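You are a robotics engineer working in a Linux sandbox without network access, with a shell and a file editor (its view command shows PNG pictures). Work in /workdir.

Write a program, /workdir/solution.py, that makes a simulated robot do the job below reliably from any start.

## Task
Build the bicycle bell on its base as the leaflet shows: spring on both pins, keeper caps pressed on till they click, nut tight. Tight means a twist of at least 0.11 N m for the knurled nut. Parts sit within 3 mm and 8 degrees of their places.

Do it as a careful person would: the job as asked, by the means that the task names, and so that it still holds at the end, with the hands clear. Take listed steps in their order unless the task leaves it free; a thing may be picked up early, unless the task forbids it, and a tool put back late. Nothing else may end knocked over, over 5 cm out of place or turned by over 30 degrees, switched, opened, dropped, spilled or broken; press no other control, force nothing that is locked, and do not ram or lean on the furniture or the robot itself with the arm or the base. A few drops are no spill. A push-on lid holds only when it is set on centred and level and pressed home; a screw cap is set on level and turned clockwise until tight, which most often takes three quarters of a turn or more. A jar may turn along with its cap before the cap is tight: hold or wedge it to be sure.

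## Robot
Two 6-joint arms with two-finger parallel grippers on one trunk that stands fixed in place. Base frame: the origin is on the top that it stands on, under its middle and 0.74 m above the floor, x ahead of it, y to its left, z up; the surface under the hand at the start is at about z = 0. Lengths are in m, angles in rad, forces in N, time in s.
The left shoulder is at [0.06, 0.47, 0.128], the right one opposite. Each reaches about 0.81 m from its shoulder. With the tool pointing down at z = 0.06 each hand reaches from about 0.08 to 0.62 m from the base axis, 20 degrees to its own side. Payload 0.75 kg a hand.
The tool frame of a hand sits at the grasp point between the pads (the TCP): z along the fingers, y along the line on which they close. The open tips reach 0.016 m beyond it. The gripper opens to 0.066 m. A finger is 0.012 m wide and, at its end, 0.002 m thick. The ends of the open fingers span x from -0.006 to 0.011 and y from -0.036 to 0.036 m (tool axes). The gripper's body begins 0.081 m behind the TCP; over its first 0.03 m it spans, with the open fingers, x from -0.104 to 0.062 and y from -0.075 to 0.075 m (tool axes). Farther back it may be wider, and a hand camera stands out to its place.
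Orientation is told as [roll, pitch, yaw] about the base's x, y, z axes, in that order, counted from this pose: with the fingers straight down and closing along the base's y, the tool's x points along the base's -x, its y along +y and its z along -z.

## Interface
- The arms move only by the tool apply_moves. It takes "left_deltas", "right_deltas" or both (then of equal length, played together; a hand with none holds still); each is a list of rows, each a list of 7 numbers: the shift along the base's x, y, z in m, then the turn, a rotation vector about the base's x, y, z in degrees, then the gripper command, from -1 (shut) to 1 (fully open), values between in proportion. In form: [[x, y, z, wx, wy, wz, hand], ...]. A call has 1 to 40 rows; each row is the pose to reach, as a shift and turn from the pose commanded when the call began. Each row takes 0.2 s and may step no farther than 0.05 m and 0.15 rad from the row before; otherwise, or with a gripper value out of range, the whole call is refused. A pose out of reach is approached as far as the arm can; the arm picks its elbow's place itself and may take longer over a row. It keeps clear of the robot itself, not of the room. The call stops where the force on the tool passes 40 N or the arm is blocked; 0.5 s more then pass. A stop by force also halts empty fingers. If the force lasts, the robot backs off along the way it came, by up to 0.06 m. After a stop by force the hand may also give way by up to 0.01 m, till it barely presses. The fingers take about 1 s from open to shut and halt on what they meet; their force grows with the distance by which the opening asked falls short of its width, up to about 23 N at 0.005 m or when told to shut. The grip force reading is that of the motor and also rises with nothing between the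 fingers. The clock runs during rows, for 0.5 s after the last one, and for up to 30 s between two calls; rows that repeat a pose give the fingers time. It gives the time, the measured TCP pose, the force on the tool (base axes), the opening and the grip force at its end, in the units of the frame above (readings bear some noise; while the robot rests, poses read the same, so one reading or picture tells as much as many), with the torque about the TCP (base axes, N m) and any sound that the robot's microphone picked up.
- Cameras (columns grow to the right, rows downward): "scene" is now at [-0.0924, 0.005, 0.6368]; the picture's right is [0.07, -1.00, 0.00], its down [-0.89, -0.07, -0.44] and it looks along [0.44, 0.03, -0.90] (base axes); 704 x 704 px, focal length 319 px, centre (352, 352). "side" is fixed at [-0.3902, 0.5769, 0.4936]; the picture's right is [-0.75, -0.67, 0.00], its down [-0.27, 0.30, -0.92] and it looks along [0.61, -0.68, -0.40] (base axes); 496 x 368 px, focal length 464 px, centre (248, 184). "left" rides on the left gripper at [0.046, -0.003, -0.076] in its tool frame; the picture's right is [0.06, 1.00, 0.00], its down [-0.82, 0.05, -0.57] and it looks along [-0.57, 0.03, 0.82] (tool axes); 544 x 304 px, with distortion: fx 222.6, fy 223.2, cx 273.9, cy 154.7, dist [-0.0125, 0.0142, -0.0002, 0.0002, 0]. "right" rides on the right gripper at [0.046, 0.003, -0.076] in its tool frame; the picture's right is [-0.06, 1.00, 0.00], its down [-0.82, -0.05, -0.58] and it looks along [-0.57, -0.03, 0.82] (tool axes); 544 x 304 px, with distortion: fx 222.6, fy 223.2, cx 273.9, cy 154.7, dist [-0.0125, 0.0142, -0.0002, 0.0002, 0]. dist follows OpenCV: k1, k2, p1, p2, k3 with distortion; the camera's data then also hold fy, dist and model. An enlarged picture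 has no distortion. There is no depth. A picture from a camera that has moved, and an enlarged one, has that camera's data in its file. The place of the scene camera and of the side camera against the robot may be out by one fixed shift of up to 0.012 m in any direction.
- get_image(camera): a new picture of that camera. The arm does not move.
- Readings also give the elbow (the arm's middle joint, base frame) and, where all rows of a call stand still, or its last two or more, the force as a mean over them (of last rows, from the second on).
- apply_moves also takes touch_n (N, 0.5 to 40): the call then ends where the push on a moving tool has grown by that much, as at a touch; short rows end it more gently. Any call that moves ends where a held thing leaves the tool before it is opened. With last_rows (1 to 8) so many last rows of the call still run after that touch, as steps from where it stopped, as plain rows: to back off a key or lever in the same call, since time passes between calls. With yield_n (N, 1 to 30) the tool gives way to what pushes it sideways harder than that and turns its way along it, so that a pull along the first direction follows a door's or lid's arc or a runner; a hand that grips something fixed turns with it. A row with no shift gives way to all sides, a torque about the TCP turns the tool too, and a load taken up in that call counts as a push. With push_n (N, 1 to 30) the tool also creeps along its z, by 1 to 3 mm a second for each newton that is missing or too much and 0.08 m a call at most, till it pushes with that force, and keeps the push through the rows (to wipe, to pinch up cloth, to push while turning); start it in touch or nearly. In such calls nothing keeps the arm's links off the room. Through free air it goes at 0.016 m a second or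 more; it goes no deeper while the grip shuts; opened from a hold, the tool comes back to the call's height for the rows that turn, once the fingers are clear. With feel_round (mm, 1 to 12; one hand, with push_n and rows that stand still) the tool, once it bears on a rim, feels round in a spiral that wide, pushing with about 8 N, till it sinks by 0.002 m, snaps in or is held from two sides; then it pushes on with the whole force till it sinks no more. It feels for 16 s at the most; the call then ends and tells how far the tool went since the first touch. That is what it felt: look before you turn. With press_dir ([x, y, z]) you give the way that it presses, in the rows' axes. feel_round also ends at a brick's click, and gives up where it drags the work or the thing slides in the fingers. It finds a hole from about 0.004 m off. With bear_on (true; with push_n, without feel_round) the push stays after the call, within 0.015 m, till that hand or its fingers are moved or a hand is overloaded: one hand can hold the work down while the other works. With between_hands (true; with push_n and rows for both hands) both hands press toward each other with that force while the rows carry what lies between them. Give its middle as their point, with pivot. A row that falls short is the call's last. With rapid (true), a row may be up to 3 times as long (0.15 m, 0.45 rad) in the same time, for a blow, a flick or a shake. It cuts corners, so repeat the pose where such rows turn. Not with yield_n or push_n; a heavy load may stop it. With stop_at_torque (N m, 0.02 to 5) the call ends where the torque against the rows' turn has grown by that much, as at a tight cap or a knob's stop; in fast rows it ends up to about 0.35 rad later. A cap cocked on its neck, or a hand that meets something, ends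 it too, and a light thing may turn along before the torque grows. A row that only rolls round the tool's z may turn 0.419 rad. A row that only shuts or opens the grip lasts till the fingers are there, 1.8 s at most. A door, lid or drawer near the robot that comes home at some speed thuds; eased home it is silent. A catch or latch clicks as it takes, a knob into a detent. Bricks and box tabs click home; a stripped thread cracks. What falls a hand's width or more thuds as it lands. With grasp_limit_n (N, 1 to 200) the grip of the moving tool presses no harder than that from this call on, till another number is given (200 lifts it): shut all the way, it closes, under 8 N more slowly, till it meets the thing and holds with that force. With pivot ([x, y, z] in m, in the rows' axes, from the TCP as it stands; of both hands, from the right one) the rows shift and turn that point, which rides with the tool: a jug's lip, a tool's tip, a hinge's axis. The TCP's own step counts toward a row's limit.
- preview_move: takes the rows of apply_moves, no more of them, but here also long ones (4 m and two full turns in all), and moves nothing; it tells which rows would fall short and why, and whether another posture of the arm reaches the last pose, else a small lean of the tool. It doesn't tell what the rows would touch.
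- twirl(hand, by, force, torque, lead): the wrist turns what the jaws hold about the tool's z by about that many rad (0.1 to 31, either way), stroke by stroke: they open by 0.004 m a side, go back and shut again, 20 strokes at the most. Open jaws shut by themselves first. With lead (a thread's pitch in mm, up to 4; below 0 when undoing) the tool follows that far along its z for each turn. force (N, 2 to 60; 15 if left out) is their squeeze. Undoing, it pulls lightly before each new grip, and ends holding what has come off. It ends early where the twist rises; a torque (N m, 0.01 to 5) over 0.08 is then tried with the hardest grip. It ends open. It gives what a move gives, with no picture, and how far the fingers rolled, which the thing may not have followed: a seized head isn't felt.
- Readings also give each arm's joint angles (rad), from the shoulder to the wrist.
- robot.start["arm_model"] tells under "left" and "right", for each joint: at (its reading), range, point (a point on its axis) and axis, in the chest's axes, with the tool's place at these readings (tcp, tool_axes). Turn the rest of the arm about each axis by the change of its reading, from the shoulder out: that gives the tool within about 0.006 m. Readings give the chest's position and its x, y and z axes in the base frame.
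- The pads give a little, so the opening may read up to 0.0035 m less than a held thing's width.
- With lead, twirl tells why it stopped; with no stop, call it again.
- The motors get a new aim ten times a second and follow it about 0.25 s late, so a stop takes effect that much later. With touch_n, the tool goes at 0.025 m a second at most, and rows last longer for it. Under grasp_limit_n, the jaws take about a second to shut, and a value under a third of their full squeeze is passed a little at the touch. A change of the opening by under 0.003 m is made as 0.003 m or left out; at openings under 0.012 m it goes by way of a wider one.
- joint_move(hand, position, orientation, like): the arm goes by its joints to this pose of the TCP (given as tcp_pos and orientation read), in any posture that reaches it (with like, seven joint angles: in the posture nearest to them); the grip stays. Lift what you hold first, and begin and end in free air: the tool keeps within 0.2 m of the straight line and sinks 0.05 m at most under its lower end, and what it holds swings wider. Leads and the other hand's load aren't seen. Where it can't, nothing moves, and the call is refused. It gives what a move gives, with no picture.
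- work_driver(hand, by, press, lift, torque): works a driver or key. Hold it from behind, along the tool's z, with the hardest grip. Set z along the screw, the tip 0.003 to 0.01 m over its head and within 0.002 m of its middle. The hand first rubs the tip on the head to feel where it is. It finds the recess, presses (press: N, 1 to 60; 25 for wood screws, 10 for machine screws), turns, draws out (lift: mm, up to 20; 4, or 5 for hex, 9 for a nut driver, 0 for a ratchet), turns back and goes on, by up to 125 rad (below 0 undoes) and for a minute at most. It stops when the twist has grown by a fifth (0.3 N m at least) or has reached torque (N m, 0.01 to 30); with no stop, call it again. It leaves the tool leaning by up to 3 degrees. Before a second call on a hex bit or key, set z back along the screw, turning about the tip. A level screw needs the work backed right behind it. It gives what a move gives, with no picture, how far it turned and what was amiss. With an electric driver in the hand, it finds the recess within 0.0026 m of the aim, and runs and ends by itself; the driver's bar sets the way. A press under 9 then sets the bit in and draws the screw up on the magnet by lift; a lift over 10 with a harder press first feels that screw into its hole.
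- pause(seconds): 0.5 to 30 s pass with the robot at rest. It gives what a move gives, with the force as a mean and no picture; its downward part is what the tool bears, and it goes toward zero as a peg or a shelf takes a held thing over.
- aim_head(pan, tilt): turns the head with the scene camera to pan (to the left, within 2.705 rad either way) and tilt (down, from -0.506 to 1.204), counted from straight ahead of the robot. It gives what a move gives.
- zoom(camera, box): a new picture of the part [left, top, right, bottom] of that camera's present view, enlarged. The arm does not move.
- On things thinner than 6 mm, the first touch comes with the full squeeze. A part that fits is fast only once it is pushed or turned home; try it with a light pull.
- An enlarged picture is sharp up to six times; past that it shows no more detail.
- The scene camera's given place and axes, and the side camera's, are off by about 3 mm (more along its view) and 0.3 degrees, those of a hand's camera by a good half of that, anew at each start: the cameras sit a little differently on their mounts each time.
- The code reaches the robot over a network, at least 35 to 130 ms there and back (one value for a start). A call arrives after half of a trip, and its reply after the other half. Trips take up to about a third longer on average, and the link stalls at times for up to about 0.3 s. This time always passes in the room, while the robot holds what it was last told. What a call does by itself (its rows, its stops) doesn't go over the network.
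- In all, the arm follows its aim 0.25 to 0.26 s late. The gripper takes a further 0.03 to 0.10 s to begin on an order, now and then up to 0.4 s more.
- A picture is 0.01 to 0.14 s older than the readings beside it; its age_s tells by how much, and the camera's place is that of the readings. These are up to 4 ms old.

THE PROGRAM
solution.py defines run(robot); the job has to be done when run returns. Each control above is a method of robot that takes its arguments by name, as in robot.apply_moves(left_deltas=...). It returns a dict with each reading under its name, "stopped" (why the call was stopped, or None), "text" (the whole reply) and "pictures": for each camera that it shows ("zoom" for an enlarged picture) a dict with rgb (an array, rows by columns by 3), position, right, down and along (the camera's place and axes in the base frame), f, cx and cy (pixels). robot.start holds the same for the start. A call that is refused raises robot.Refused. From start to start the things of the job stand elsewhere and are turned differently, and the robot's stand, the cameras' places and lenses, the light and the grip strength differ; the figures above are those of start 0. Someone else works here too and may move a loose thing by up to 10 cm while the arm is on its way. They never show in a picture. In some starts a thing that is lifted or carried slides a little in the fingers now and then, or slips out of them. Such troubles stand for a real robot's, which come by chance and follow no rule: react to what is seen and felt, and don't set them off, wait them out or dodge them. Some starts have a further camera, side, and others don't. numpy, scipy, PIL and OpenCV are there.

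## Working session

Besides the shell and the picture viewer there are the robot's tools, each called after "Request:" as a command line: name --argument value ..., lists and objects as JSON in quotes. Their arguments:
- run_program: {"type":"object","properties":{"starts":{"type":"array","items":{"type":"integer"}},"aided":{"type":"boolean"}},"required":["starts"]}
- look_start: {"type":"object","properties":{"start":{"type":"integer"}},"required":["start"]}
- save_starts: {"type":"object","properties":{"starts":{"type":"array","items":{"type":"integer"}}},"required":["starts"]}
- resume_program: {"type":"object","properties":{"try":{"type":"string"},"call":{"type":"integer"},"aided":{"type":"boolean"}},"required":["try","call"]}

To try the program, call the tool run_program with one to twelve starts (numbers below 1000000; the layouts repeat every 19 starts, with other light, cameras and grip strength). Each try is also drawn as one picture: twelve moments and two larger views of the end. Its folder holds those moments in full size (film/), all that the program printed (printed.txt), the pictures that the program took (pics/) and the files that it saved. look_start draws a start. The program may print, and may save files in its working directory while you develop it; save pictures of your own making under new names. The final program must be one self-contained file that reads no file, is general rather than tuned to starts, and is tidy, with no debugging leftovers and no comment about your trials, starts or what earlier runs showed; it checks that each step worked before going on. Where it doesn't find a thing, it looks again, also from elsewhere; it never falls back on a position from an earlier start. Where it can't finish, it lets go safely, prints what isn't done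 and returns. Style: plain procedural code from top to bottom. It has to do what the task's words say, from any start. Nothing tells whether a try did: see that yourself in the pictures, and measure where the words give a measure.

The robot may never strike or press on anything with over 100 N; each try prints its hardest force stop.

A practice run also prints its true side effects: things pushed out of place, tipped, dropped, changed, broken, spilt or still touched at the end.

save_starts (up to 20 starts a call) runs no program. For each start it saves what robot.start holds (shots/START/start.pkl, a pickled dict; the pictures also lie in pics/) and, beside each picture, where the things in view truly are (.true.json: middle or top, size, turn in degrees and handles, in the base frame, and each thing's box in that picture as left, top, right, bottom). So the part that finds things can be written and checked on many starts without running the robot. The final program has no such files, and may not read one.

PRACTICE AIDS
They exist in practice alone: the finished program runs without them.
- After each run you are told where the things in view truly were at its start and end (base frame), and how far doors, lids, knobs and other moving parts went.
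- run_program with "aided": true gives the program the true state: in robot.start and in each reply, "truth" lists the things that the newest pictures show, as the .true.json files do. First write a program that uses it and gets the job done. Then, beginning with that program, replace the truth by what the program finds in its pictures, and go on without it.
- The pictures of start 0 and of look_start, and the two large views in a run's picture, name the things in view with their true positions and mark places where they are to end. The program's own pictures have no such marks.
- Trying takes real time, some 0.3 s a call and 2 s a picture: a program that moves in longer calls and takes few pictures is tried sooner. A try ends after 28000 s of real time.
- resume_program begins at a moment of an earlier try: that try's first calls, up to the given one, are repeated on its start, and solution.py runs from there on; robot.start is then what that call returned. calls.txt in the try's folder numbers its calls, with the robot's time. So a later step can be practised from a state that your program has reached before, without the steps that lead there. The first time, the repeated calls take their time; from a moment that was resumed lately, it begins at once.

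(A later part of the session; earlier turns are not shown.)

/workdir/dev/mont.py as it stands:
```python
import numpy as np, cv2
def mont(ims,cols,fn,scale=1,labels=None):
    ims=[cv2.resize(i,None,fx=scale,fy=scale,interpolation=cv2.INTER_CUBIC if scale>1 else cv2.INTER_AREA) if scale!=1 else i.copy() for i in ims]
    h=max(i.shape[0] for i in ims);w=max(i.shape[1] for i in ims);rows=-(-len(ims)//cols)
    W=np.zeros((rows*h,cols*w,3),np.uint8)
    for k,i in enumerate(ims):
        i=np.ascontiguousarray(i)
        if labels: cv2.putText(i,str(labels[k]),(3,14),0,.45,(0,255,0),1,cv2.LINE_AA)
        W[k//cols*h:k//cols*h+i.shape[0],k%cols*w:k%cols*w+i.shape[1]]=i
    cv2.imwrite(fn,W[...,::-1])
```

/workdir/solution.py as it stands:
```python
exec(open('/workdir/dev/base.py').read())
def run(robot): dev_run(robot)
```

View /tmp/m.png

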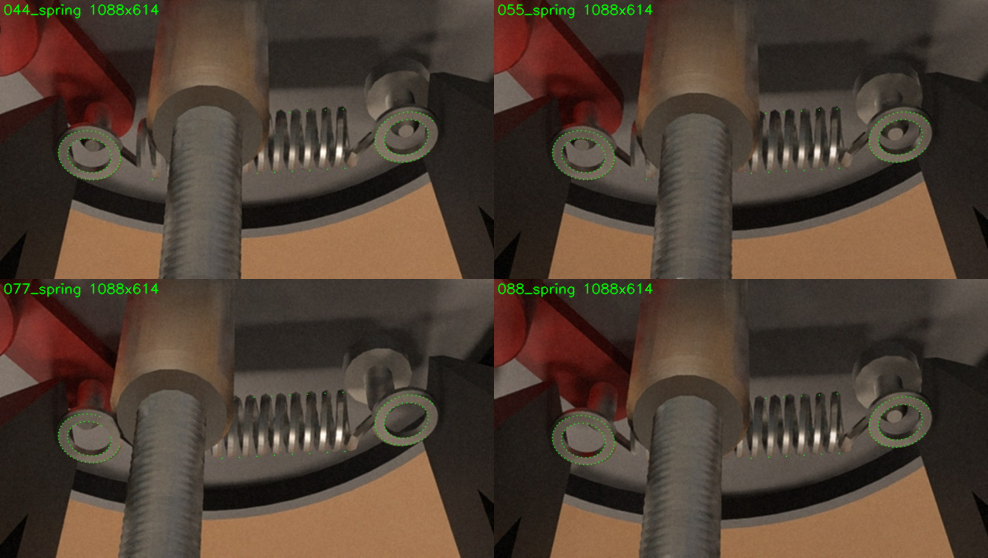

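```bash
cd /workdir; ls; wc -l src/*.py; cat dev/build.py; cat dev/base.py
```

```text
dev
pics
runs
shots
solution.py
src
start0
    20 src/00_head.py
   229 src/10_geom.py
   248 src/20_shapes.py
   179 src/30_fit.py
   251 src/40_arm.py
   131 src/50_clear.py
   273 src/60_see.py
   290 src/70_plan.py
   477 src/80_act.py
   261 src/90_run.py
  2359 total
import glob,re,ast,sys
out=[]
for f in sorted(glob.glob('/workdir/src/*.py')):
    out+= [l for l in open(f).read().rstrip('\n').split('\n') if not re.match(r'\s*trace(_\w+)?\(',l)]+['','']
s='\n'.join(out); s=re.sub(r'\n{4,}','\n\n\n',s).rstrip('\n')+'\n'
s=re.sub(r'\n{2,}(# -{20,})',r'\n\n\n\1',s)
t=ast.parse(s)
# unused / undefined names
import builtins
top={n.name for n in t.body if isinstance(n,(ast.FunctionDef,ast.ClassDef))}|{x.id for n in t.body if isinstance(n,ast.Assign) for x in ast.walk(n) if isinstance(x,ast.Name) and isinstance(x.ctx,ast.Store)}|{(a.asname or a.name) for n in t.body if isinstance(n,(ast.Import,ast.ImportFrom)) for a in n.names}
loads={x.id for x in ast.walk(t) if isinstance(x,ast.Name) and isinstance(x.ctx,ast.Load)}
print('unused top:',top-loads-{'run'})
for n in t.body:
    if isinstance(n,ast.FunctionDef):
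        st={x.id for x in ast.walk(n) if isinstance(x,ast.Name) and isinstance(x.ctx,ast.Store)}|{x.arg for x in ast.walk(n) if isinstance(x,ast.arg)}|{x.name for x in ast.walk(n) if isinstance(x,(ast.FunctionDef,ast.ExceptHandler)) and x is not n and x.name}
        ld={x.id for x in ast.walk(n) if isinstance(x,ast.Name) and isinstance(x.ctx,ast.Load)}
        if st-ld-{'_'}: print('unused in',n.name,st-ld-{'_'})
        if ld-st-top-set(dir(builtins)): print('UNDEFINED in',n.name,ld-st-top-set(dir(builtins)))
        if st&top: print('shadow in',n.name,st&top)
print('lines',s.count('\n'),'long',sum(len(l)>125 for l in s.split('\n')))
open(sys.argv[1] if len(sys.argv)>1 else '/tmp/final.py','w').write(s)
import sys,glob,pickle,json,time
sys.path.insert(0,'/workdir/dev')
from mont import mont
for _f in sorted(glob.glob('/workdir/src/*.py')): exec(compile(open(_f).read(),_f,'exec'))
np.set_printoptions(precision=3,suppress=True,linewidth=170)
def overlay(view,items,covers=(),k=2,crop=None):
    im=cv2.resize(view['rgb'],None,fx=k,fy=k,interpolation=cv2.INTER_CUBIC)
    for j,(shape,frame) in enumerate(items):
        _,_,px,_=seen_edges(shape,frame,view,covers)
        for u,v in px: cv2.circle(im,(int(((u+.5)*k-.5)*16),int(((v+.5)*k-.5)*16)),12,[(0,255,0),(255,0,255),(0,255,255),(255,255,0)][j%4],-1,cv2.LINE_AA,4)
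    return im
def loadpic(f):
    c=json.load(open(f.replace('.png','.json'))); c={k:(np.array(v) if isinstance(v,list) else v) for k,v in c.items()}
    c['rgb']=cv2.imread(f)[...,::-1].copy(); return prepared(c)
DEBUG=None
def trace(*a):
    if DEBUG: print(*[np.round(x,2) if isinstance(x,(np.ndarray,float)) else x for x in a],file=DEBUG,flush=True)
VIEWS=[0]
def trace_view(name,view,items,covers=()):
    if DEBUG:
        import os; os.makedirs('v',exist_ok=True); VIEWS[0]+=1; trace('  [v%d %s]'%(VIEWS[0],name))
        cv2.imwrite('v/%03d_%s.jpg'%(VIEWS[0],name),overlay(view,items,covers,k=2 if view['rgb'].shape[1]<600 else 1)[...,::-1],[1,88])
        pickle.dump(dict(view={k:view[k] for k in('f','cx','cy','frame','camera')},rgb=cv2.imencode('.png',view['rgb'])[1],frames=[f for _,f in items],covers=[(len(c[0]['points']),c[1],c[2]) for c in covers]),open('v/%03d.pkl'%VIEWS[0],'wb'))
def trace_reply(reply):
    if DEBUG:
        L=[l for l in reply.get('text','').split('\n') if not l.startswith(('left_','right_','clock','chest','head pan','left joints allow','right joints allow','stops so far')) and l.strip()]
        if L or reply.get('stopped'): trace('  REPLY',reply.get('stopped'),' | '.join(L)[:600])
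class Count:
    def __init__(s,r,n=0): s.r=r; s.start=r.start; s.Refused=r.Refused; s.n=n
    def __getattr__(s,n):
        def f(**k):
            s.n+=1; return getattr(s.r,n)(**k)
        return f
def checkpoint(w,label,extra=None):
    r=w['robot']; w['robot']=None
    for h in w['hands'].values(): h['robot']=None; h['reply']={k:v for k,v in h['reply'].items() if k!='pictures'}
    pickle.dump((w,extra),open('ck_%d.pkl'%r.n,'wb')); w['robot']=r
    for h in w['hands'].values(): h['robot']=r
    trace('#### checkpoint',r.n,label,'t=%.0f'%(time.time()-T0))
def restore(robot,run,n):
    w,extra=pickle.load(open(glob.glob('/workdir/runs/%s*/ck_%d.pkl'%(run,n))[0],'rb')); w['robot']=Count(robot,n); w.setdefault('troubled',False); w['fixed'][0]=(robot_shape(w['hands'].values()),np.eye(4))
    for h in w['hands'].values(): h['robot']=w['robot']; h['at_bell']=h['at_bell'] if isinstance(h['at_bell'],tuple) else (h['lean'],h['at_bell'])
    for p,f in zip(w['parts'],parts_in_order()):
        for k in ('shape','drop','slack','band','floor','entry','width','squeeze','shallows'): p[k]=f[k]
        p.setdefault('failed',[]); p.setdefault('fast',p['built'] and p['kind']=='cap')
    return w
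T0=time.time()
DEG=np.array([1e3,1e3,1e3,57.3,57.3,57.3])
def trace_truth(w,part):
    if DEBUG and 'truth' in w['robot'].start:
        T=w['robot'].get_image(camera='scene').get('truth') or []; T+=w['robot'].get_image(camera=[h for h in w['hands'].values() if not h['parked']][0]['name']).get('truth') or []
        T={(t['name'],tuple(t['centre'])):t for t in T if np.hypot(*(np.array(t['centre'][:2])-w['bell'][:2,3]))<.06}
        trace('  TRUTH bell yaw %.1f'%yaw_of(w['bell']),'; '.join('%s %s z%s y%.0f t%.0f'%(t['name'].split()[-1],t['centre'][:2],t['foot_top_z'],t['yaw'],t['tilt']) for t in T.values()))
def trace_checkpoint(w,label):
    if DEBUG and not any(p['name']==label and p['built'] and (p['fast'] or p['kind'] not in('cap','nut')) for p in w['parts']): checkpoint(w,label)
_run=run
def dev_run(robot,resume=None,first=None):
    global DEBUG,new_world,prepare,make_way
    DEBUG=open('dbg.txt','w')
    if resume:
        w=restore(robot,*resume); new_world=lambda r:w; make_way=(lambda *a:True) if w['parts'][0]['built'] else make_way; prepare=lambda w:(first and first(w),True)[1]; _run(w['robot'])
    else: _run(Count(robot))
    print('time %.0f'%(time.time()-T0))
```

```bash
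cd /workdir; cat src/90_run.py
```

```text
# ---------------------------------------------------------------- keeping track of the things

def new_world(robot):
    hands = {name: new_hand(robot, name) for name in ("left", "right")}
    lenses = {name: lens_of(robot.start["pictures"][name], hand["read"]) for name, hand in hands.items()}
    return dict(robot=robot, hands=hands, lenses=lenses, shift=np.zeros(3), parts=parts_in_order(), bell=None, troubled=False,
                fixed=[(robot_shape(hands.values()), np.eye(4))], boards=[gear_board_shape(), dome_board_shape()],
                leaflet=leaflet_shape(), stand=stand_shape(), dish=dish_shape(), post=post_shape(), crown=crown_shape())


def park_both(world):
    for hand in world["hands"].values():
        park(obstacles(standing(world)), hand)
    return True


def aim_head(world, pan, tilt):
    world["robot"].aim_head(pan=pan, tilt=tilt)
    world["lenses"]["scene"] = lens_of(world["robot"].get_image(camera="scene")["pictures"]["scene"])
    view = whole_table(world)
    learn_table(world, view)
    return view


def survey(world):
    """Finds the leaflet, the stand and the boards with the scene camera, from several places if need be."""
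    park_both(world)
    for pan, tilt in ((0, 1.15), (0.5, 0.9), (-0.5, 0.9)):
        view = aim_head(world, pan, tilt)
        del world["fixed"][1:]
        leaflet = find_leaflet(world, view)
        if leaflet is not None:
            world["fixed"].append((world["leaflet"], leaflet))
        if world["bell"] is None:
            world["bell"] = find_stand(world, view)
            if world["bell"] is None:
                continue
            world["shift"][2], world["bell"][2, 3] = DISH_HEIGHT - world["bell"][2, 3], DISH_HEIGHT
            view = whole_table(world)
        world["fixed"].append((world["stand"], world["bell"]))
        boards = [None, None]
        for index, shape in enumerate(world["boards"]):
            boards[index] = find_board(world, view, shape)
            if boards[index] is not None:
                world["fixed"].append((shape, boards[index]))
        if all(board is not None for board in boards):
            break
    require(world["bell"] is not None, "the stand was not found")
    return boards


def place_on_boards(world, boards):
    for part in world["parts"]:
        if part["rest"] and boards[part["rest"][0]] is not None:
            part["frame"], part["sure"] = boards[part["rest"][0]] @ pose(np.array(part["rest"][1:]) * MM), True


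def meet_bell(world, hand):
    """Takes a hand's first look at the bell, which tells how that hand truly leans."""
    for distance in (0.085, 0.11, 0.14):
        try:
            if look_from(world, [hand], world["bell"][:3, 3], distance):
                return sight_bell(world, hand, True)
        except Mishap as mishap:
            print("Looking at the bell again:", mishap)


def search(world, part):
    """Seeks a part with the scene camera, and then with the hands' cameras."""
    park_both(world)
    frame, like = max((seek_in(world, part, view) for view in table_views(world)), key=lambda item: item[1])
    ways = [world["bell"][:3, :3] @ spun(z=yaw)[:3, 0] for yaw in (90, 270, 180, 0)]
    middle = carry(world["bell"], [0.03, 0, 0.01 - DISH_HEIGHT])
    places = [(world["bell"][:3, 3], None)] if world["parts"][0]["built"] else []
    places += [(middle + 0.05 * way, way) for way in sorted(ways, key=lambda way: -way[0])]
    places += [(np.array([x, y, 0.01]), None) for y in (0.12, -0.12, 0.33, -0.33) for x in (0.12, 0.33)]
    for point, side in places:
        if like > (0.3 if point is places[0][0] else 0.42):
            break
        sighting = look_from(world, world["hands"].values(), point, 0.13, side)
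        if sighting:
            frame, like = max((frame, like), seek_in(world, part, sighting[1]), key=lambda item: item[1])
    require(like > 0.3, "it was not found")
    part["frame"], part["sure"] = frame, False


def inspect(world, part):
    """Makes sure, from close by, that a thing is the part and how it lies."""
    middle = carry(part["frame"], part["middle"])
    # How far the spring has rolled shows only when it is seen lengthwise.
    side = part["frame"][:3, 0] if part["kind"] == "spring" else None
    sighting = look_from(world, world["hands"].values(), middle, 0.07, side)
    require(sighting, "it is out of reach")
    hand, view = sighting
    frame, like = identify(world, part, hand["name"], middle, 0.016)
    if like < 0.42:
        again = identify(world, part, hand["name"], middle, 0.035)
        frame, like = max((frame, like), identify(world, part, hand["name"], carry(again[0], part["middle"]), 5 * MM),
                          key=lambda item: item[1])
    if like < 0.33:
        part["decoys"].append(middle)
        part["frame"] = None
        raise Mishap("what was taken for it is something else")
    shift = (middle - carry(frame, part["middle"])) * [1, 1, 0]
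    if norm(shift) < 0.012 and not view["placed"]:
        hand["offset"], frame = hand["offset"] + shift, shifted(frame, shift)
    part["frame"], part["sure"], part["decoys"] = frame, True, []


def find_again(world, part):
    """Finds a part that is not where it was. Its board may have been moved, or else the part alone."""
    before = {id(shape): frame for shape, frame in world["fixed"]}
    boards = survey(world)
    if part["rest"]:
        old, new = before.get(id(world["boards"][part["rest"][0]])), boards[part["rest"][0]]
        if old is None or new is None or np.abs(carry(new, [[0.1, 0, 0], [-0.1, 0, 0]]) - carry(old, [[0.1, 0, 0], [-0.1, 0, 0]])).max() < 5 * MM:
            part["rest"] = None
    place_on_boards(world, boards)
    if part["frame"] is None:
        search(world, part)


# ---------------------------------------------------------------- the job

def recover(world):
    """After a mishap, frees the hands: a part that is still held is put down."""
    for hand in world["hands"].values():
        part = hand["held"]
        if hand["parked"]:
            continue
        if part:
            send(hand, [hand["command"]] * 3)
        if part and not grips(hand, part):
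            part["frame"], hand["held"] = None, None
        if not hand["held"] and hand["opening"] < 0.0125:
            set_opening(hand, 0.0125, grasp_limit_n=200)
        rise(hand, HOVER)
        if hand["held"]:
            put_down(world, hand)


def make_sure(world, part):
    if part["frame"] is None:
        find_again(world, part)
    if not part["sure"]:
        inspect(world, part)


def relay(world, part):
    """Sets a part down where it can be taken better or, if no hand can take it, pushes it there."""
    plan = plan_relay(world, part)[1]
    if plan and len(part["failed"]) < 4:
        trace('== relay', part['name'], plan['hand']['name'], np.degrees(math.atan2(plan['grip'][2, 0], -plan['grip'][2, 2])))
        pick(world, part, plan)
        put_down(world, plan["hand"])
        return
    part["sure"], part["failed"] = False, []
    push = plan_shove(world, part)
    require(push, "no hand can take it")
    trace('== shove', part['name'], push[0]['name'], push[2])
    shove(world, part, *push)


def make_way(world, nut):
    """Moves the nut at once if the dome would hem it in later. Tells whether that is settled."""
    trace_checkpoint(world, 'way')
    if nut["frame"] is None or norm((nut["frame"] - world["bell"])[:2, 3]) > 0.1:
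        return True
    make_sure(world, nut)
    dome = nut["host"]
    lying, dome["frame"] = dome["frame"], seat_of(world, dome)
    cost, dome["frame"] = plan_direct(world, nut)[0], lying
    if cost > 4:
        relay(world, nut)
    return True


def bring_to_seat(world, part):
    """Takes a part to its seat or, if no grip leads there, a step of the way."""
    make_sure(world, part)
    plan = plan_direct(world, part)[1]
    if plan is None:
        relay(world, part)
        return
    trace('== plan', part['name'], plan['hand']['name'], np.degrees(math.atan2(plan['grip'][2, 0], -plan['grip'][2, 2])))
    if part["kind"] == "dome":
        rehearse(world, part, plan)
    pick(world, part, plan)
    plan["hand"]["turn"] = plan["seat_turn"]
    seat(world, plan["hand"])


def make_fast(world, part):
    """Does what a part needs once it is on its seat."""
    if part["kind"] == "cap" and not part["fast"]:
        press_on(world, part)
    if part["kind"] == "nut":
        screw_on(world, part)
    if part["name"] in ("lever", "second cap"):
        turn_straight(world, part["host"] or part)


def finished(part):
    return part["fast"] if part["kind"] in ("cap", "nut") else part["built"]


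def fit_on(world, part):
    """One try at fitting a part. Tells whether it is done."""
    trace_checkpoint(world, part['name'])
    if not part["built"]:
        bring_to_seat(world, part)
    if part["built"]:
        make_fast(world, part)
    return finished(part)


def persist(world, what, tries, step, *arguments):
    """Repeats a step till it tells that it is done. After a mishap, the hands are freed first."""
    for _ in range(tries):
        try:
            if world["troubled"]:
                recover(world)
                world["troubled"] = False
            if step(world, *arguments):
                return True
        except (Mishap, world["robot"].Refused) as mishap:
            print("Trouble with the %s: %s" % (what, mishap))
            trace('MISHAP', what, mishap)
            world["troubled"] = True
    return False


def prepare(world):
    """Finds the things, and learns how each hand truly stands."""
    place_on_boards(world, survey(world))
    for hand in world["hands"].values():
        sight_fingers(world, hand)
    views = table_views(world)
    for part in world["parts"]:
        if part["frame"] is None:
            frame, like = max((seek_in(world, part, view) for view in views), key=lambda item: item[1])
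            part["frame"] = frame if like > 0.3 else None
    for hand in world["hands"].values():
        meet_bell(world, hand)
    for part in world["parts"]:
        if part["frame"] is None:
            persist(world, part["name"], 1, search, part)
    return True


def run(robot):
    world = new_world(robot)
    if persist(world, "survey", 3, prepare):
        persist(world, "nut", 4, make_way, part_of(world, "nut"))
        for part in world["parts"]:
            if not persist(world, part["name"], 14, fit_on, part):
                break
    persist(world, "arms", 3, park_both)
    undone = [part["name"] for part in world["parts"] if not finished(part)]
    print("Not done: " + ", ".join(undone) if undone else "The bell is built.")
```

```bash
cd /workdir; cp solution.py dev/stub_backup.py; python dev/build.py solution.py; cat src/60_see.py
```

```text
unused top: set()
shadow in add_prism {'corner'}
shadow in outlines {'low', 'high'}
shadow in edge_peaks {'slide'}
shadow in sink {'play', 'askew'}
shadow in rise {'play'}
shadow in zoom_on {'low', 'high'}
shadow in lying_poses {'roll'}
shadow in identify {'rise'}
shadow in reach_cost {'rise'}
shadow in plan_seat {'rise', 'seat'}
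shadow in plan_direct {'grips'}
shadow in sight_surroundings {'twist'}
shadow in sight_bell {'seat'}
lines 2328 long 26

# ---------------------------------------------------------------- finding things

WORK_AREA = np.array([[-0.06, -0.52], [0.56, 0.52]])
LEVELS = [DISH_HEIGHT, BOARD_TOP, 6 * MM, 0.0]


def lens_of(picture, tool=np.eye(4)):
    """A camera's lens, and its place on the tool or in the room."""
    return dict(mount=inverse(tool) @ prepared(picture)["frame"], f=picture["f"], cx=picture["cx"], cy=picture["cy"],
                size=np.array(picture["rgb"].shape[1::-1]), table=None)


def zoom_on(world, camera, points=None, spare=0.0):
    """An enlarged picture of the points and so much (m) around them, or the whole picture."""
    lens, hand = world["lenses"][camera], world["hands"].get(camera)
    mend = true_tool(hand) @ inverse(hand["read"]) if hand else pose(world["shift"])
    frame, size = mend @ (hand["read"] if hand else np.eye(4)) @ lens["mount"], lens["size"]
    low, high = np.zeros(2), size
    if points is not None:
        pixels = project(dict(lens, frame=frame), points).reshape(-1, 2)
        extra = spare * lens["f"] / norm(np.reshape(points, (-1, 3)).mean(0) - frame[:3, 3])
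        low, high = (pixels.min(0) - extra).clip(0, size), (pixels.max(0) + extra).clip(0, size)
        sides = np.maximum(high - low, size / 6)
        low = ((low + high - sides) / 2).clip(0, size - sides)
        high = low + sides
    view = prepared(world["robot"].zoom(camera=camera, box=np.r_[low, high].round().astype(int).tolist())["pictures"]["zoom"])
    view.update(frame=mend @ view["frame"], camera=camera)
    return view


def ground(view, height=0.0):
    """Where each pixel's line of sight meets a level plane, and whether that is in the work area."""
    pixels = np.stack(np.meshgrid(*map(np.arange, view["rgb"].shape[1::-1])), -1)
    points = at_height(view, pixels, height)
    inside = ((points[..., :2] > WORK_AREA[0]) & (points[..., :2] < WORK_AREA[1])).all(-1)
    return points, inside & ((points - view["frame"][:3, 3]) @ view["frame"][:3, 2] > 0)


def silhouette(view, placed, grow=0.0):
    """Mask of the pixels that the shapes cover, grown by so much (m)."""
    mask = np.zeros(view["rgb"].shape[:2], np.uint8)
    for shape, frame in placed:
        for solid in shape["solids"]:
            points = carry(frame, solid["skin"] if solid["radius"] > 0.1 else solid["corners"])
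            depths = carry(inverse(view["frame"]), points)[:, 2]
            if (depths > 0.02).sum() > 2:
                hull = cv2.convexHull(project(view, points[depths > 0.02]).clip(-9000, 9000).round().astype(np.int32))
                cv2.fillConvexPoly(mask, hull, 1)
                cv2.polylines(mask, [hull], True, 1, int(2 * grow * view["f"] / depths[depths > 0.02].mean()) + 1)
    return mask > 0


def tones(view):
    """Logarithms of red over green, of blue over green, and of the brightness."""
    logs = np.log(view["smooth"] + 4.0)
    return np.dstack([logs[..., 0] - logs[..., 1], logs[..., 2] - logs[..., 1], np.log(view["smooth"].mean(2) + 4.0)])


def learn_table(world, view):
    """Notes the table's colour in this camera; all other colours are told against it."""
    shades = tones(view)
    bare = ground(view)[1] & ~silhouette(view, standing(world)) & (shades[..., 0] > 0.1) & (shades[..., 2] > 3.8)
    lens = world["lenses"][view["camera"]]
    if bare.mean() > 0.05 or lens["table"] is None:
        lens["table"] = np.median(shades[bare], axis=0) if bare.any() else world["lenses"]["scene"]["table"]


def colour_mask(world, view, colour):
    red, blue, light = np.moveaxis(tones(view) - world["lenses"][view["camera"]]["table"], -1, 0)
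    if colour == "red":
        return red > 0.4
    if colour == "blue":
        return (red < -0.45) & (blue > 0.5)
    if colour == "gold":
        return (blue < -0.42) & (red < 0.3)
    grey = (blue - red > 0.24) & (blue - red < 0.95) & (blue > 0.06)
    return grey & (light > -0.1) if colour == "white" else grey


def blobs(mask, smoothing=0):
    """The pixels of each patch of the mask, largest first."""
    mask = mask.astype(np.uint8)
    if smoothing:
        mask = cv2.morphologyEx(mask, cv2.MORPH_OPEN, np.ones((smoothing, smoothing), np.uint8))
    _, labels, stats, _ = cv2.connectedComponentsWithStats(mask)
    order = [index for index in np.argsort(-stats[:, 4]) if index and stats[index, 4] > 5]
    return [np.argwhere(labels == index)[:, ::-1] for index in order[:30]]


def area_of(view, pixels):
    return len(pixels) * (norm(at_height(view, pixels.mean(0), 0.01) - view["frame"][:3, 3]) / view["f"]) ** 2


def standing(world, but=None):
    """All that is known to stand on the table, as shapes with their frames."""
    held = [hand["held"] for hand in world["hands"].values()] + [but]
    return world["fixed"] + [(part["shape"], part["frame"]) for part in world["parts"]
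                             if part["frame"] is not None and not any(part is other for other in held)]


def find_leaflet(world, view):
    points, inside = ground(view)
    for pixels in blobs(colour_mask(world, view, "white") & inside & (points[..., 0] > 0.15), 3)[:3]:
        hull = cv2.convexHull(at_height(view, pixels, 0)[:, :2].astype(np.float32))
        hull = cv2.approxPolyDP(hull, 0.008, True)[:, 0]
        feet = [(a, b) for a, b in zip(hull, np.roll(hull, 1, 0)) if 0.3 < norm(a - b) < 0.5]
        if feet:
            first, second = min(feet, key=lambda ends: norm(ends[0] + ends[1]))
            inward = np.cross(UP, [*(first - second), 0])
            inward *= np.sign(inward[:2] @ (first + second))
            return pose([*(first + second) / 2, 0], turn(UP * math.atan2(inward[1], inward[0])))
    return None


def find_stand(world, view):
    """The bell's frame, sought around each blue patch that may be the stand's block."""
    shape, best = stand_shape(), (None, 0.0)
    for pixels in blobs(colour_mask(world, view, "blue") & ground(view)[1] & ~silhouette(view, world["fixed"], 8 * MM), 3)[:3]:
        block = at_height(view, pixels.mean(0), 0.055)
        close = zoom_on(world, view["camera"], block, 0.115)
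        guesses = [pose([*block[:2], DISH_HEIGHT]) @ spun(z=yaw) @ pose([-0.062, 0, 0]) for yaw in range(0, 360, 6)]
        best = max(best, locate(shape, guesses, [close], spread(20, 8, 0.3, 4), 0.025)[:2], key=lambda item: item[1])
    trace('stand', best[1])
    return best[0] if best[1] > 0.35 else None


def find_board(world, view, shape):
    """A board's frame, sought by the pattern of the things on it and checked by its edges."""
    mask = colour_mask(world, view, "grey") | colour_mask(world, view, "red")
    patches = blobs(mask & ground(view)[1] & ~silhouette(view, world["fixed"], 2 * MM))
    spots = [at_height(view, pixels.mean(0), 0.025)[:2] for pixels in patches if 4e-5 < area_of(view, pixels) < 2e-3]
    guesses = []
    for first, second in itertools.permutations(spots, 2):
        for a, b in itertools.combinations(shape["marks"], 2):
            if abs(norm(first - second) - norm(a - b)) < 0.01:
                axes = turn(UP * (math.atan2(*(first - second)[::-1]) - math.atan2(*(a - b)[::-1])))
                frame = pose([*(first + second - axes[:2, :2] @ (a + b)) / 2, 0], axes)
                misses = np.linalg.norm((shape["marks"] @ axes[:2, :2].T + frame[:2, 3])[:, None] - spots, axis=2).min(1)
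                guesses.append((np.exp(-(misses / 0.012) ** 2).sum(), frame))
    best, tried = (None, 0.0), []
    for score, guess in sorted(guesses, key=lambda item: -item[0]):
        if score > 2.2 and len(tried) < 4 and all(norm(gap(guess, other)[:3]) > 0.02 for other in tried):
            tried.append(guess)
            close = zoom_on(world, view["camera"], guess[:3, 3], 0.15)
            guesses = [guess @ spun(z=yaw) for yaw in (-4, -2, 0, 2, 4)]
            fit = locate(shape, guesses, [close], spread(10, 1, 0.2, 2), 0.015)
            trace('board', score, fit[1])
            best = max(best, (fit[0], fit[1] * score / 4), key=lambda item: item[1])
    return best[0] if best[1] > 0.2 else None


def support_under(world, view, pixel):
    """The height of the level surface that a line of sight meets first: the dish, a board, the plate or the table."""
    blocks = obstacles([item for item in world["fixed"][1:] if item[0] is not world["leaflet"]])
    for height in LEVELS[:-1]:
        if room_for(blocks, at_height(view, [pixel], height + 6 * MM) - 8 * MM * UP)[0] < 0:
            return height
    return 0.0


def lying_poses(part):
    """The turns in which a part may have come to rest, in one list for each side that it may lie on."""
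    if part["kind"] == "dome":
        return [[np.eye(4)] + [spun(z=yaw) @ spun(x=18) for yaw in range(0, 360, 45)]]
    if part["period"] < 90:
        phases = [spun(z=yaw) for yaw in np.arange(0, max(1, part["period"] - 1), 4)]
        return [phases, [phase @ spun(y=180) for phase in phases], [spun(z=yaw) @ spun(y=90) for yaw in range(0, 360, 20)]]
    rolls = (0, 45, -45, 90, -90) if part["kind"] == "rotor" else (0, 180) if part["period"] == 360 else (0, 30, -30, 60, -60)
    return [[spun(z=yaw) @ spun(x=roll) for yaw in range(0, part["period"], 12)] for roll in rolls]


def finger_cover(hand):
    return fingers_shape(hand["opening"]), grip_frame(hand), 1.0 * MM


def covers_for(world, view):
    """What may hide a loose part in this view: the stand, and the fingers before a hand's camera."""
    hand = world["hands"].get(view["camera"])
    return [(world["stand"], world["bell"], MM)] + ([finger_cover(hand)] if hand else [])


def likeness(world, view, part, fit, covers):
    """How well a fit is borne out: by its edges, by its colour, and by other colours around it."""
    frame, match, _ = fit
    placed = [(part["shape"], frame)]
    seen = ~silhouette(view, [cover[:2] for cover in covers[1:]], MM)
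    inside = silhouette(view, placed) & seen
    if inside.sum() < 20 or match == 0:
        return 0.0
    bore = part["shape"].get("bore")
    if bore and len(seen_edges(bore, frame, view, covers)[0]) > 20:
        match *= min(1.2, 0.4 + refine(bore, frame, [view], frame, spread(0.3, 0.3, 0.1, 0.1), covers, (1.5, 1.0))[1])
    if part["kind"] == "spring":
        match *= min(1, np.median(np.hypot(view["gx"], view["gy"]).sum(2)[inside]) / (6 * view["grain"]))
    colour = colour_mask(world, view, part["colour"])
    around = silhouette(view, placed, 3 * MM) & ~silhouette(view, placed, MM) & seen
    return match * min(1, 0.5 + colour[inside].mean()) * (1 - 0.3 * colour[around].sum() / max(1, around.sum()))


def settled(part, frame):
    """Of the frames in which a part looks the same: right side up and, if it is round, with its y level."""
    if part["kind"] in ("ring", "spring") and frame[2, 2] < 0:
        frame = frame @ pose(2 * part["middle"]) @ spun(x=180)
    if part["kind"] in ("cap", "nut") and lean_of(frame) < 25:
        frame = pose(carry(frame, part["middle"]) - part["middle"])
    return frame if part["period"] else frame @ spun(z=math.degrees(math.atan2(frame[2, 1], frame[2, 0])))


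def rested(world, part, frame, eye):
    """The frame, moved along the line of sight till the part lies on something. None if it can lie on nothing."""
    blocks, lowest = obstacles(world["fixed"]), carry(frame, part["corners"])[:, 2].min()
    if lowest > DISH_HEIGHT + 4 * MM:
        return frame
    ray = unit(carry(frame, part["middle"]) - eye)
    levels = LEVELS + ([part["rest"][3] * MM + part["corners"][:, 2].min()] if part["rest"] else [])
    for level in sorted(levels, key=lambda level: abs(level - lowest)):
        result = shifted(frame, ray * (level - lowest) / ray[2])
        x, y, z = carry(result, part["middle"])
        inner, under = room_for(blocks, np.array([[x, y, 0.3 * level + 0.7 * z], [x, y, level - 2 * MM]]))
        if inner > 0 > under and abs(level - lowest) < 0.03:
            return result
    return None


def identify(world, part, camera, spot, reach):
    """Fits the part, in any way it may lie, to what shows near a spot. Gives its frame and the likeness."""
    view = zoom_on(world, camera, spot, part["radius"] + reach + 8 * MM)
    pixel, covers, fits = project(view, spot), covers_for(world, view), []
    floor, depth = support_under(world, view, pixel), 12 if camera in world["hands"] else 4
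    for turns in lying_poses(part):
        rises = [-carry(turned, part["corners"] - part["middle"])[:, 2].min() for turned in turns]
        guesses = [pose(at_height(view, pixel, floor + rise)) @ turned @ pose(-part["middle"]) for turned, rise in zip(turns, rises)]
        fits += fits_near(part["shape"], guesses, [view], spread(15, depth, 10, 12), reach, covers, 2)
    found = [(rested(world, part, settled(part, fit[0]), view["frame"][:3, 3]), fit) for fit in fits]
    found = [(frame, likeness(world, view, part, fit, covers)) for frame, fit in found if frame is not None]
    frame, like = max(found, key=lambda item: item[1], default=(fits[0][0], 0.0))
    trace_view('identify', view, [(part["shape"], frame)], covers)
    trace('  identify', part['name'], camera, carry(frame, part['middle']) * 1e3, lean_of(frame), like)
    return frame, like


def seek_in(world, part, view):
    """The best fit of a part among the patches of its colour that nothing known accounts for."""
    mask = colour_mask(world, view, part["colour"]) & ground(view, 0.01)[1]
    light = tones(view)[..., 2]
    for shape, frame in standing(world, part) + [cover[:2] for cover in covers_for(world, view)[1:]]:
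        for solid in shape["solids"]:
            region = silhouette(view, [(dict(solids=[solid]), frame)], (3 if part["colour"] == "grey" else 1) * MM + 0.05 * solid["radius"])
            if not solid.get("flat"):
                mask &= ~region
            elif part["colour"] == "grey" and shape is world["stand"] and region.any():
                mask &= ~region | (light > np.median(light[region]) + 0.35)
    best = None, 0.0
    patches = blobs(cv2.morphologyEx(mask.astype(np.uint8), cv2.MORPH_CLOSE, np.ones((3, 3), np.uint8)), 2)
    spots = [at_height(view, pixels.mean(0), support_under(world, view, pixels.mean(0)) + 0.01)
             for pixels in patches if 0.15 < area_of(view, pixels) / part["radius"] ** 2 < 5]
    blocks = obstacles(world["fixed"])
    for spot in [spot for spot in spots if room_for(blocks, spot[None])[0] > 3 * MM
                 and all(norm((spot - decoy)[:2]) > 0.015 for decoy in part["decoys"])][:5]:
        fit = identify(world, part, view["camera"], spot, 0.004 + 0.5 * part["radius"])
        best = max(best, fit, key=lambda item: item[1])
    return best


def whole_table(world):
    return zoom_on(world, "scene", [[x, y, 0] for x in WORK_AREA[:, 0] for y in WORK_AREA[:, 1]])


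def table_views(world):
    """The work area in three overlapping pictures of the scene camera."""
    return [zoom_on(world, "scene", [[x, y + side, 0] for x in WORK_AREA[:, 0] for side in (-0.19, 0.19)])
            for y in (0, 0.32, -0.32)]
```

Request:
run_program --starts '[37,25]'

```text
start 37: the program ran to its end; ended at 953 s after 906 calls; force stops 0; side effects: none; picture: runs/030_start37/film.png
truly, at the start (base frame, m): thumb lever middle [0.269, 0.217, 0.032], turned -118.0 degrees; step gear middle [0.195, 0.265, 0.027], turned -118.0 degrees; bell rotor middle [0.141, -0.071, 0.013], turned -170.0 degrees; striker ring middle [0.062, -0.16, 0.025], turned -100.0 degrees; striker ring middle [0.052, -0.214, 0.025], turned -100.0 degrees; bell dome middle [0.247, -0.11, 0.018], turned 92.0 degrees; keeper cap middle [0.043, -0.264, 0.024], turned -100.0 degrees; keeper cap middle [0.035, -0.308, 0.024], turned -100.0 degrees; knurled nut middle [0.153, -0.338, 0.021], turned -91.0 degrees; leaflet middle [0.496, 0.025, 0.133], turned -96.0 degrees; gear board middle [0.213, 0.193, 0.016], turned -118.0 degrees; dome board middle [0.103, -0.239, 0.013], turned -100.0 degrees
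truly, at the end (base frame, m): thumb lever middle [0.161, 0.07, 0.087], turned -90.0 degrees; step gear middle [0.191, 0.04, 0.082], turned -97.0 degrees; bell rotor middle [0.17, 0.04, 0.091], turned -92.0 degrees; striker ring middle [0.169, 0.019, 0.093], turned -47.0 degrees; striker ring middle [0.17, 0.06, 0.093], turned 20.0 degrees; bell dome middle [0.17, 0.04, 0.106], turned 71.0 degrees; keeper cap middle [0.169, 0.019, 0.1], turned 116.0 degrees; keeper cap middle [0.171, 0.061, 0.1], turned 9.0 degrees; knurled nut middle [0.153, -0.338, 0.021], turned -91.0 degrees; gear board middle [0.214, 0.192, 0.016], turned -118.0 degrees; dome board middle [0.103, -0.239, 0.013], turned -100.0 degrees; stock pack middle [0.572, -0.52, 0.03], turned -98.0 degrees
Trouble with the nut: no hand can take it
Trouble with the nut: no hand can take it
Trouble with the nut: no hand can take it
Trouble with the nut: no hand can take it
Trouble with the nut: no hand can take it
Trouble with the nut: no hand can take it
Trouble with the nut: no hand can take it
Trouble with the nut: no hand can take it
Trouble with the nut: no hand can take it
Trouble with the nut: no hand can take it
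Trouble with the nut: no hand can take it
Trouble with the nut: no hand can take it
Trouble with the nut: no hand can take it
Trouble with the nut: no hand can take it
Not done: nut

start 25: the program ran to its end; ended at 2222 s after 1193 calls; force stops 0; side effects: none; picture: runs/030_start25/film.png
truly, at the start (base frame, m): thumb lever middle [0.273, 0.304, 0.032], turned -57.0 degrees; return spring middle [0.332, 0.227, 0.025], turned -57.0 degrees; step gear middle [0.195, 0.262, 0.027], turned -57.0 degrees; bell rotor middle [0.256, 0.119, 0.027], turned -111.0 degrees; striker ring middle [0.197, -0.189, 0.025], turned -78.0 degrees; striker ring middle [0.209, -0.242, 0.025], turned -78.0 degrees; bell dome middle [0.411, -0.034, 0.018], turned 180.0 degrees; keeper cap middle [0.22, -0.291, 0.024], turned -78.0 degrees; keeper cap middle [0.229, -0.335, 0.024], turned -78.0 degrees; knurled nut middle [0.144, 0.004, 0.007], turned 24.0 degrees; gear board middle [0.267, 0.244, 0.016], turned -57.0 degrees; dome board middle [0.266, -0.245, 0.013], turned -78.0 degrees; leaflet middle [0.592, 0.067, 0.133], turned -85.0 degrees
truly, at the end (base frame, m): thumb lever middle [0.261, 0.07, 0.087], turned -89.0 degrees; return spring middle [0.251, 0.039, 0.081], turned -95.0 degrees; step gear middle [0.291, 0.04, 0.082], turned -32.0 degrees; bell rotor middle [0.27, 0.04, 0.091], turned -90.0 degrees; striker ring middle [0.197, -0.189, 0.025], turned -78.0 degrees; striker ring middle [0.209, -0.242, 0.025], turned -78.0 degrees; bell dome middle [0.411, -0.034, 0.018], turned 180.0 degrees; keeper cap middle [0.22, -0.291, 0.024], turned -78.0 degrees; keeper cap middle [0.229, -0.335, 0.024], turned -78.0 degrees; knurled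 nut middle [0.144, 0.004, 0.007], turned 24.0 degrees; dome board middle [0.266, -0.245, 0.013], turned -78.0 degrees; gear board middle [0.268, 0.243, 0.016], turned -57.0 degrees
Trouble with the first ring: it was not at its place
Trouble with the first ring: it was not at its place
Trouble with the first ring: it was not found
Trouble with the first ring: it was not found
Trouble with the first ring: it was not found
Trouble with the first ring: it was not found
Trouble with the first ring: it was not found
Trouble with the first ring: it was not found
Trouble with the first ring: it was not found
Trouble with the first ring: it was not found
Trouble with the first ring: it was not found
Trouble with the first ring: it was not found
Trouble with the first ring: it was not found
Trouble with the first ring: it was not found
Not done: first ring, second ring, first cap, second cap, dome, nut
```

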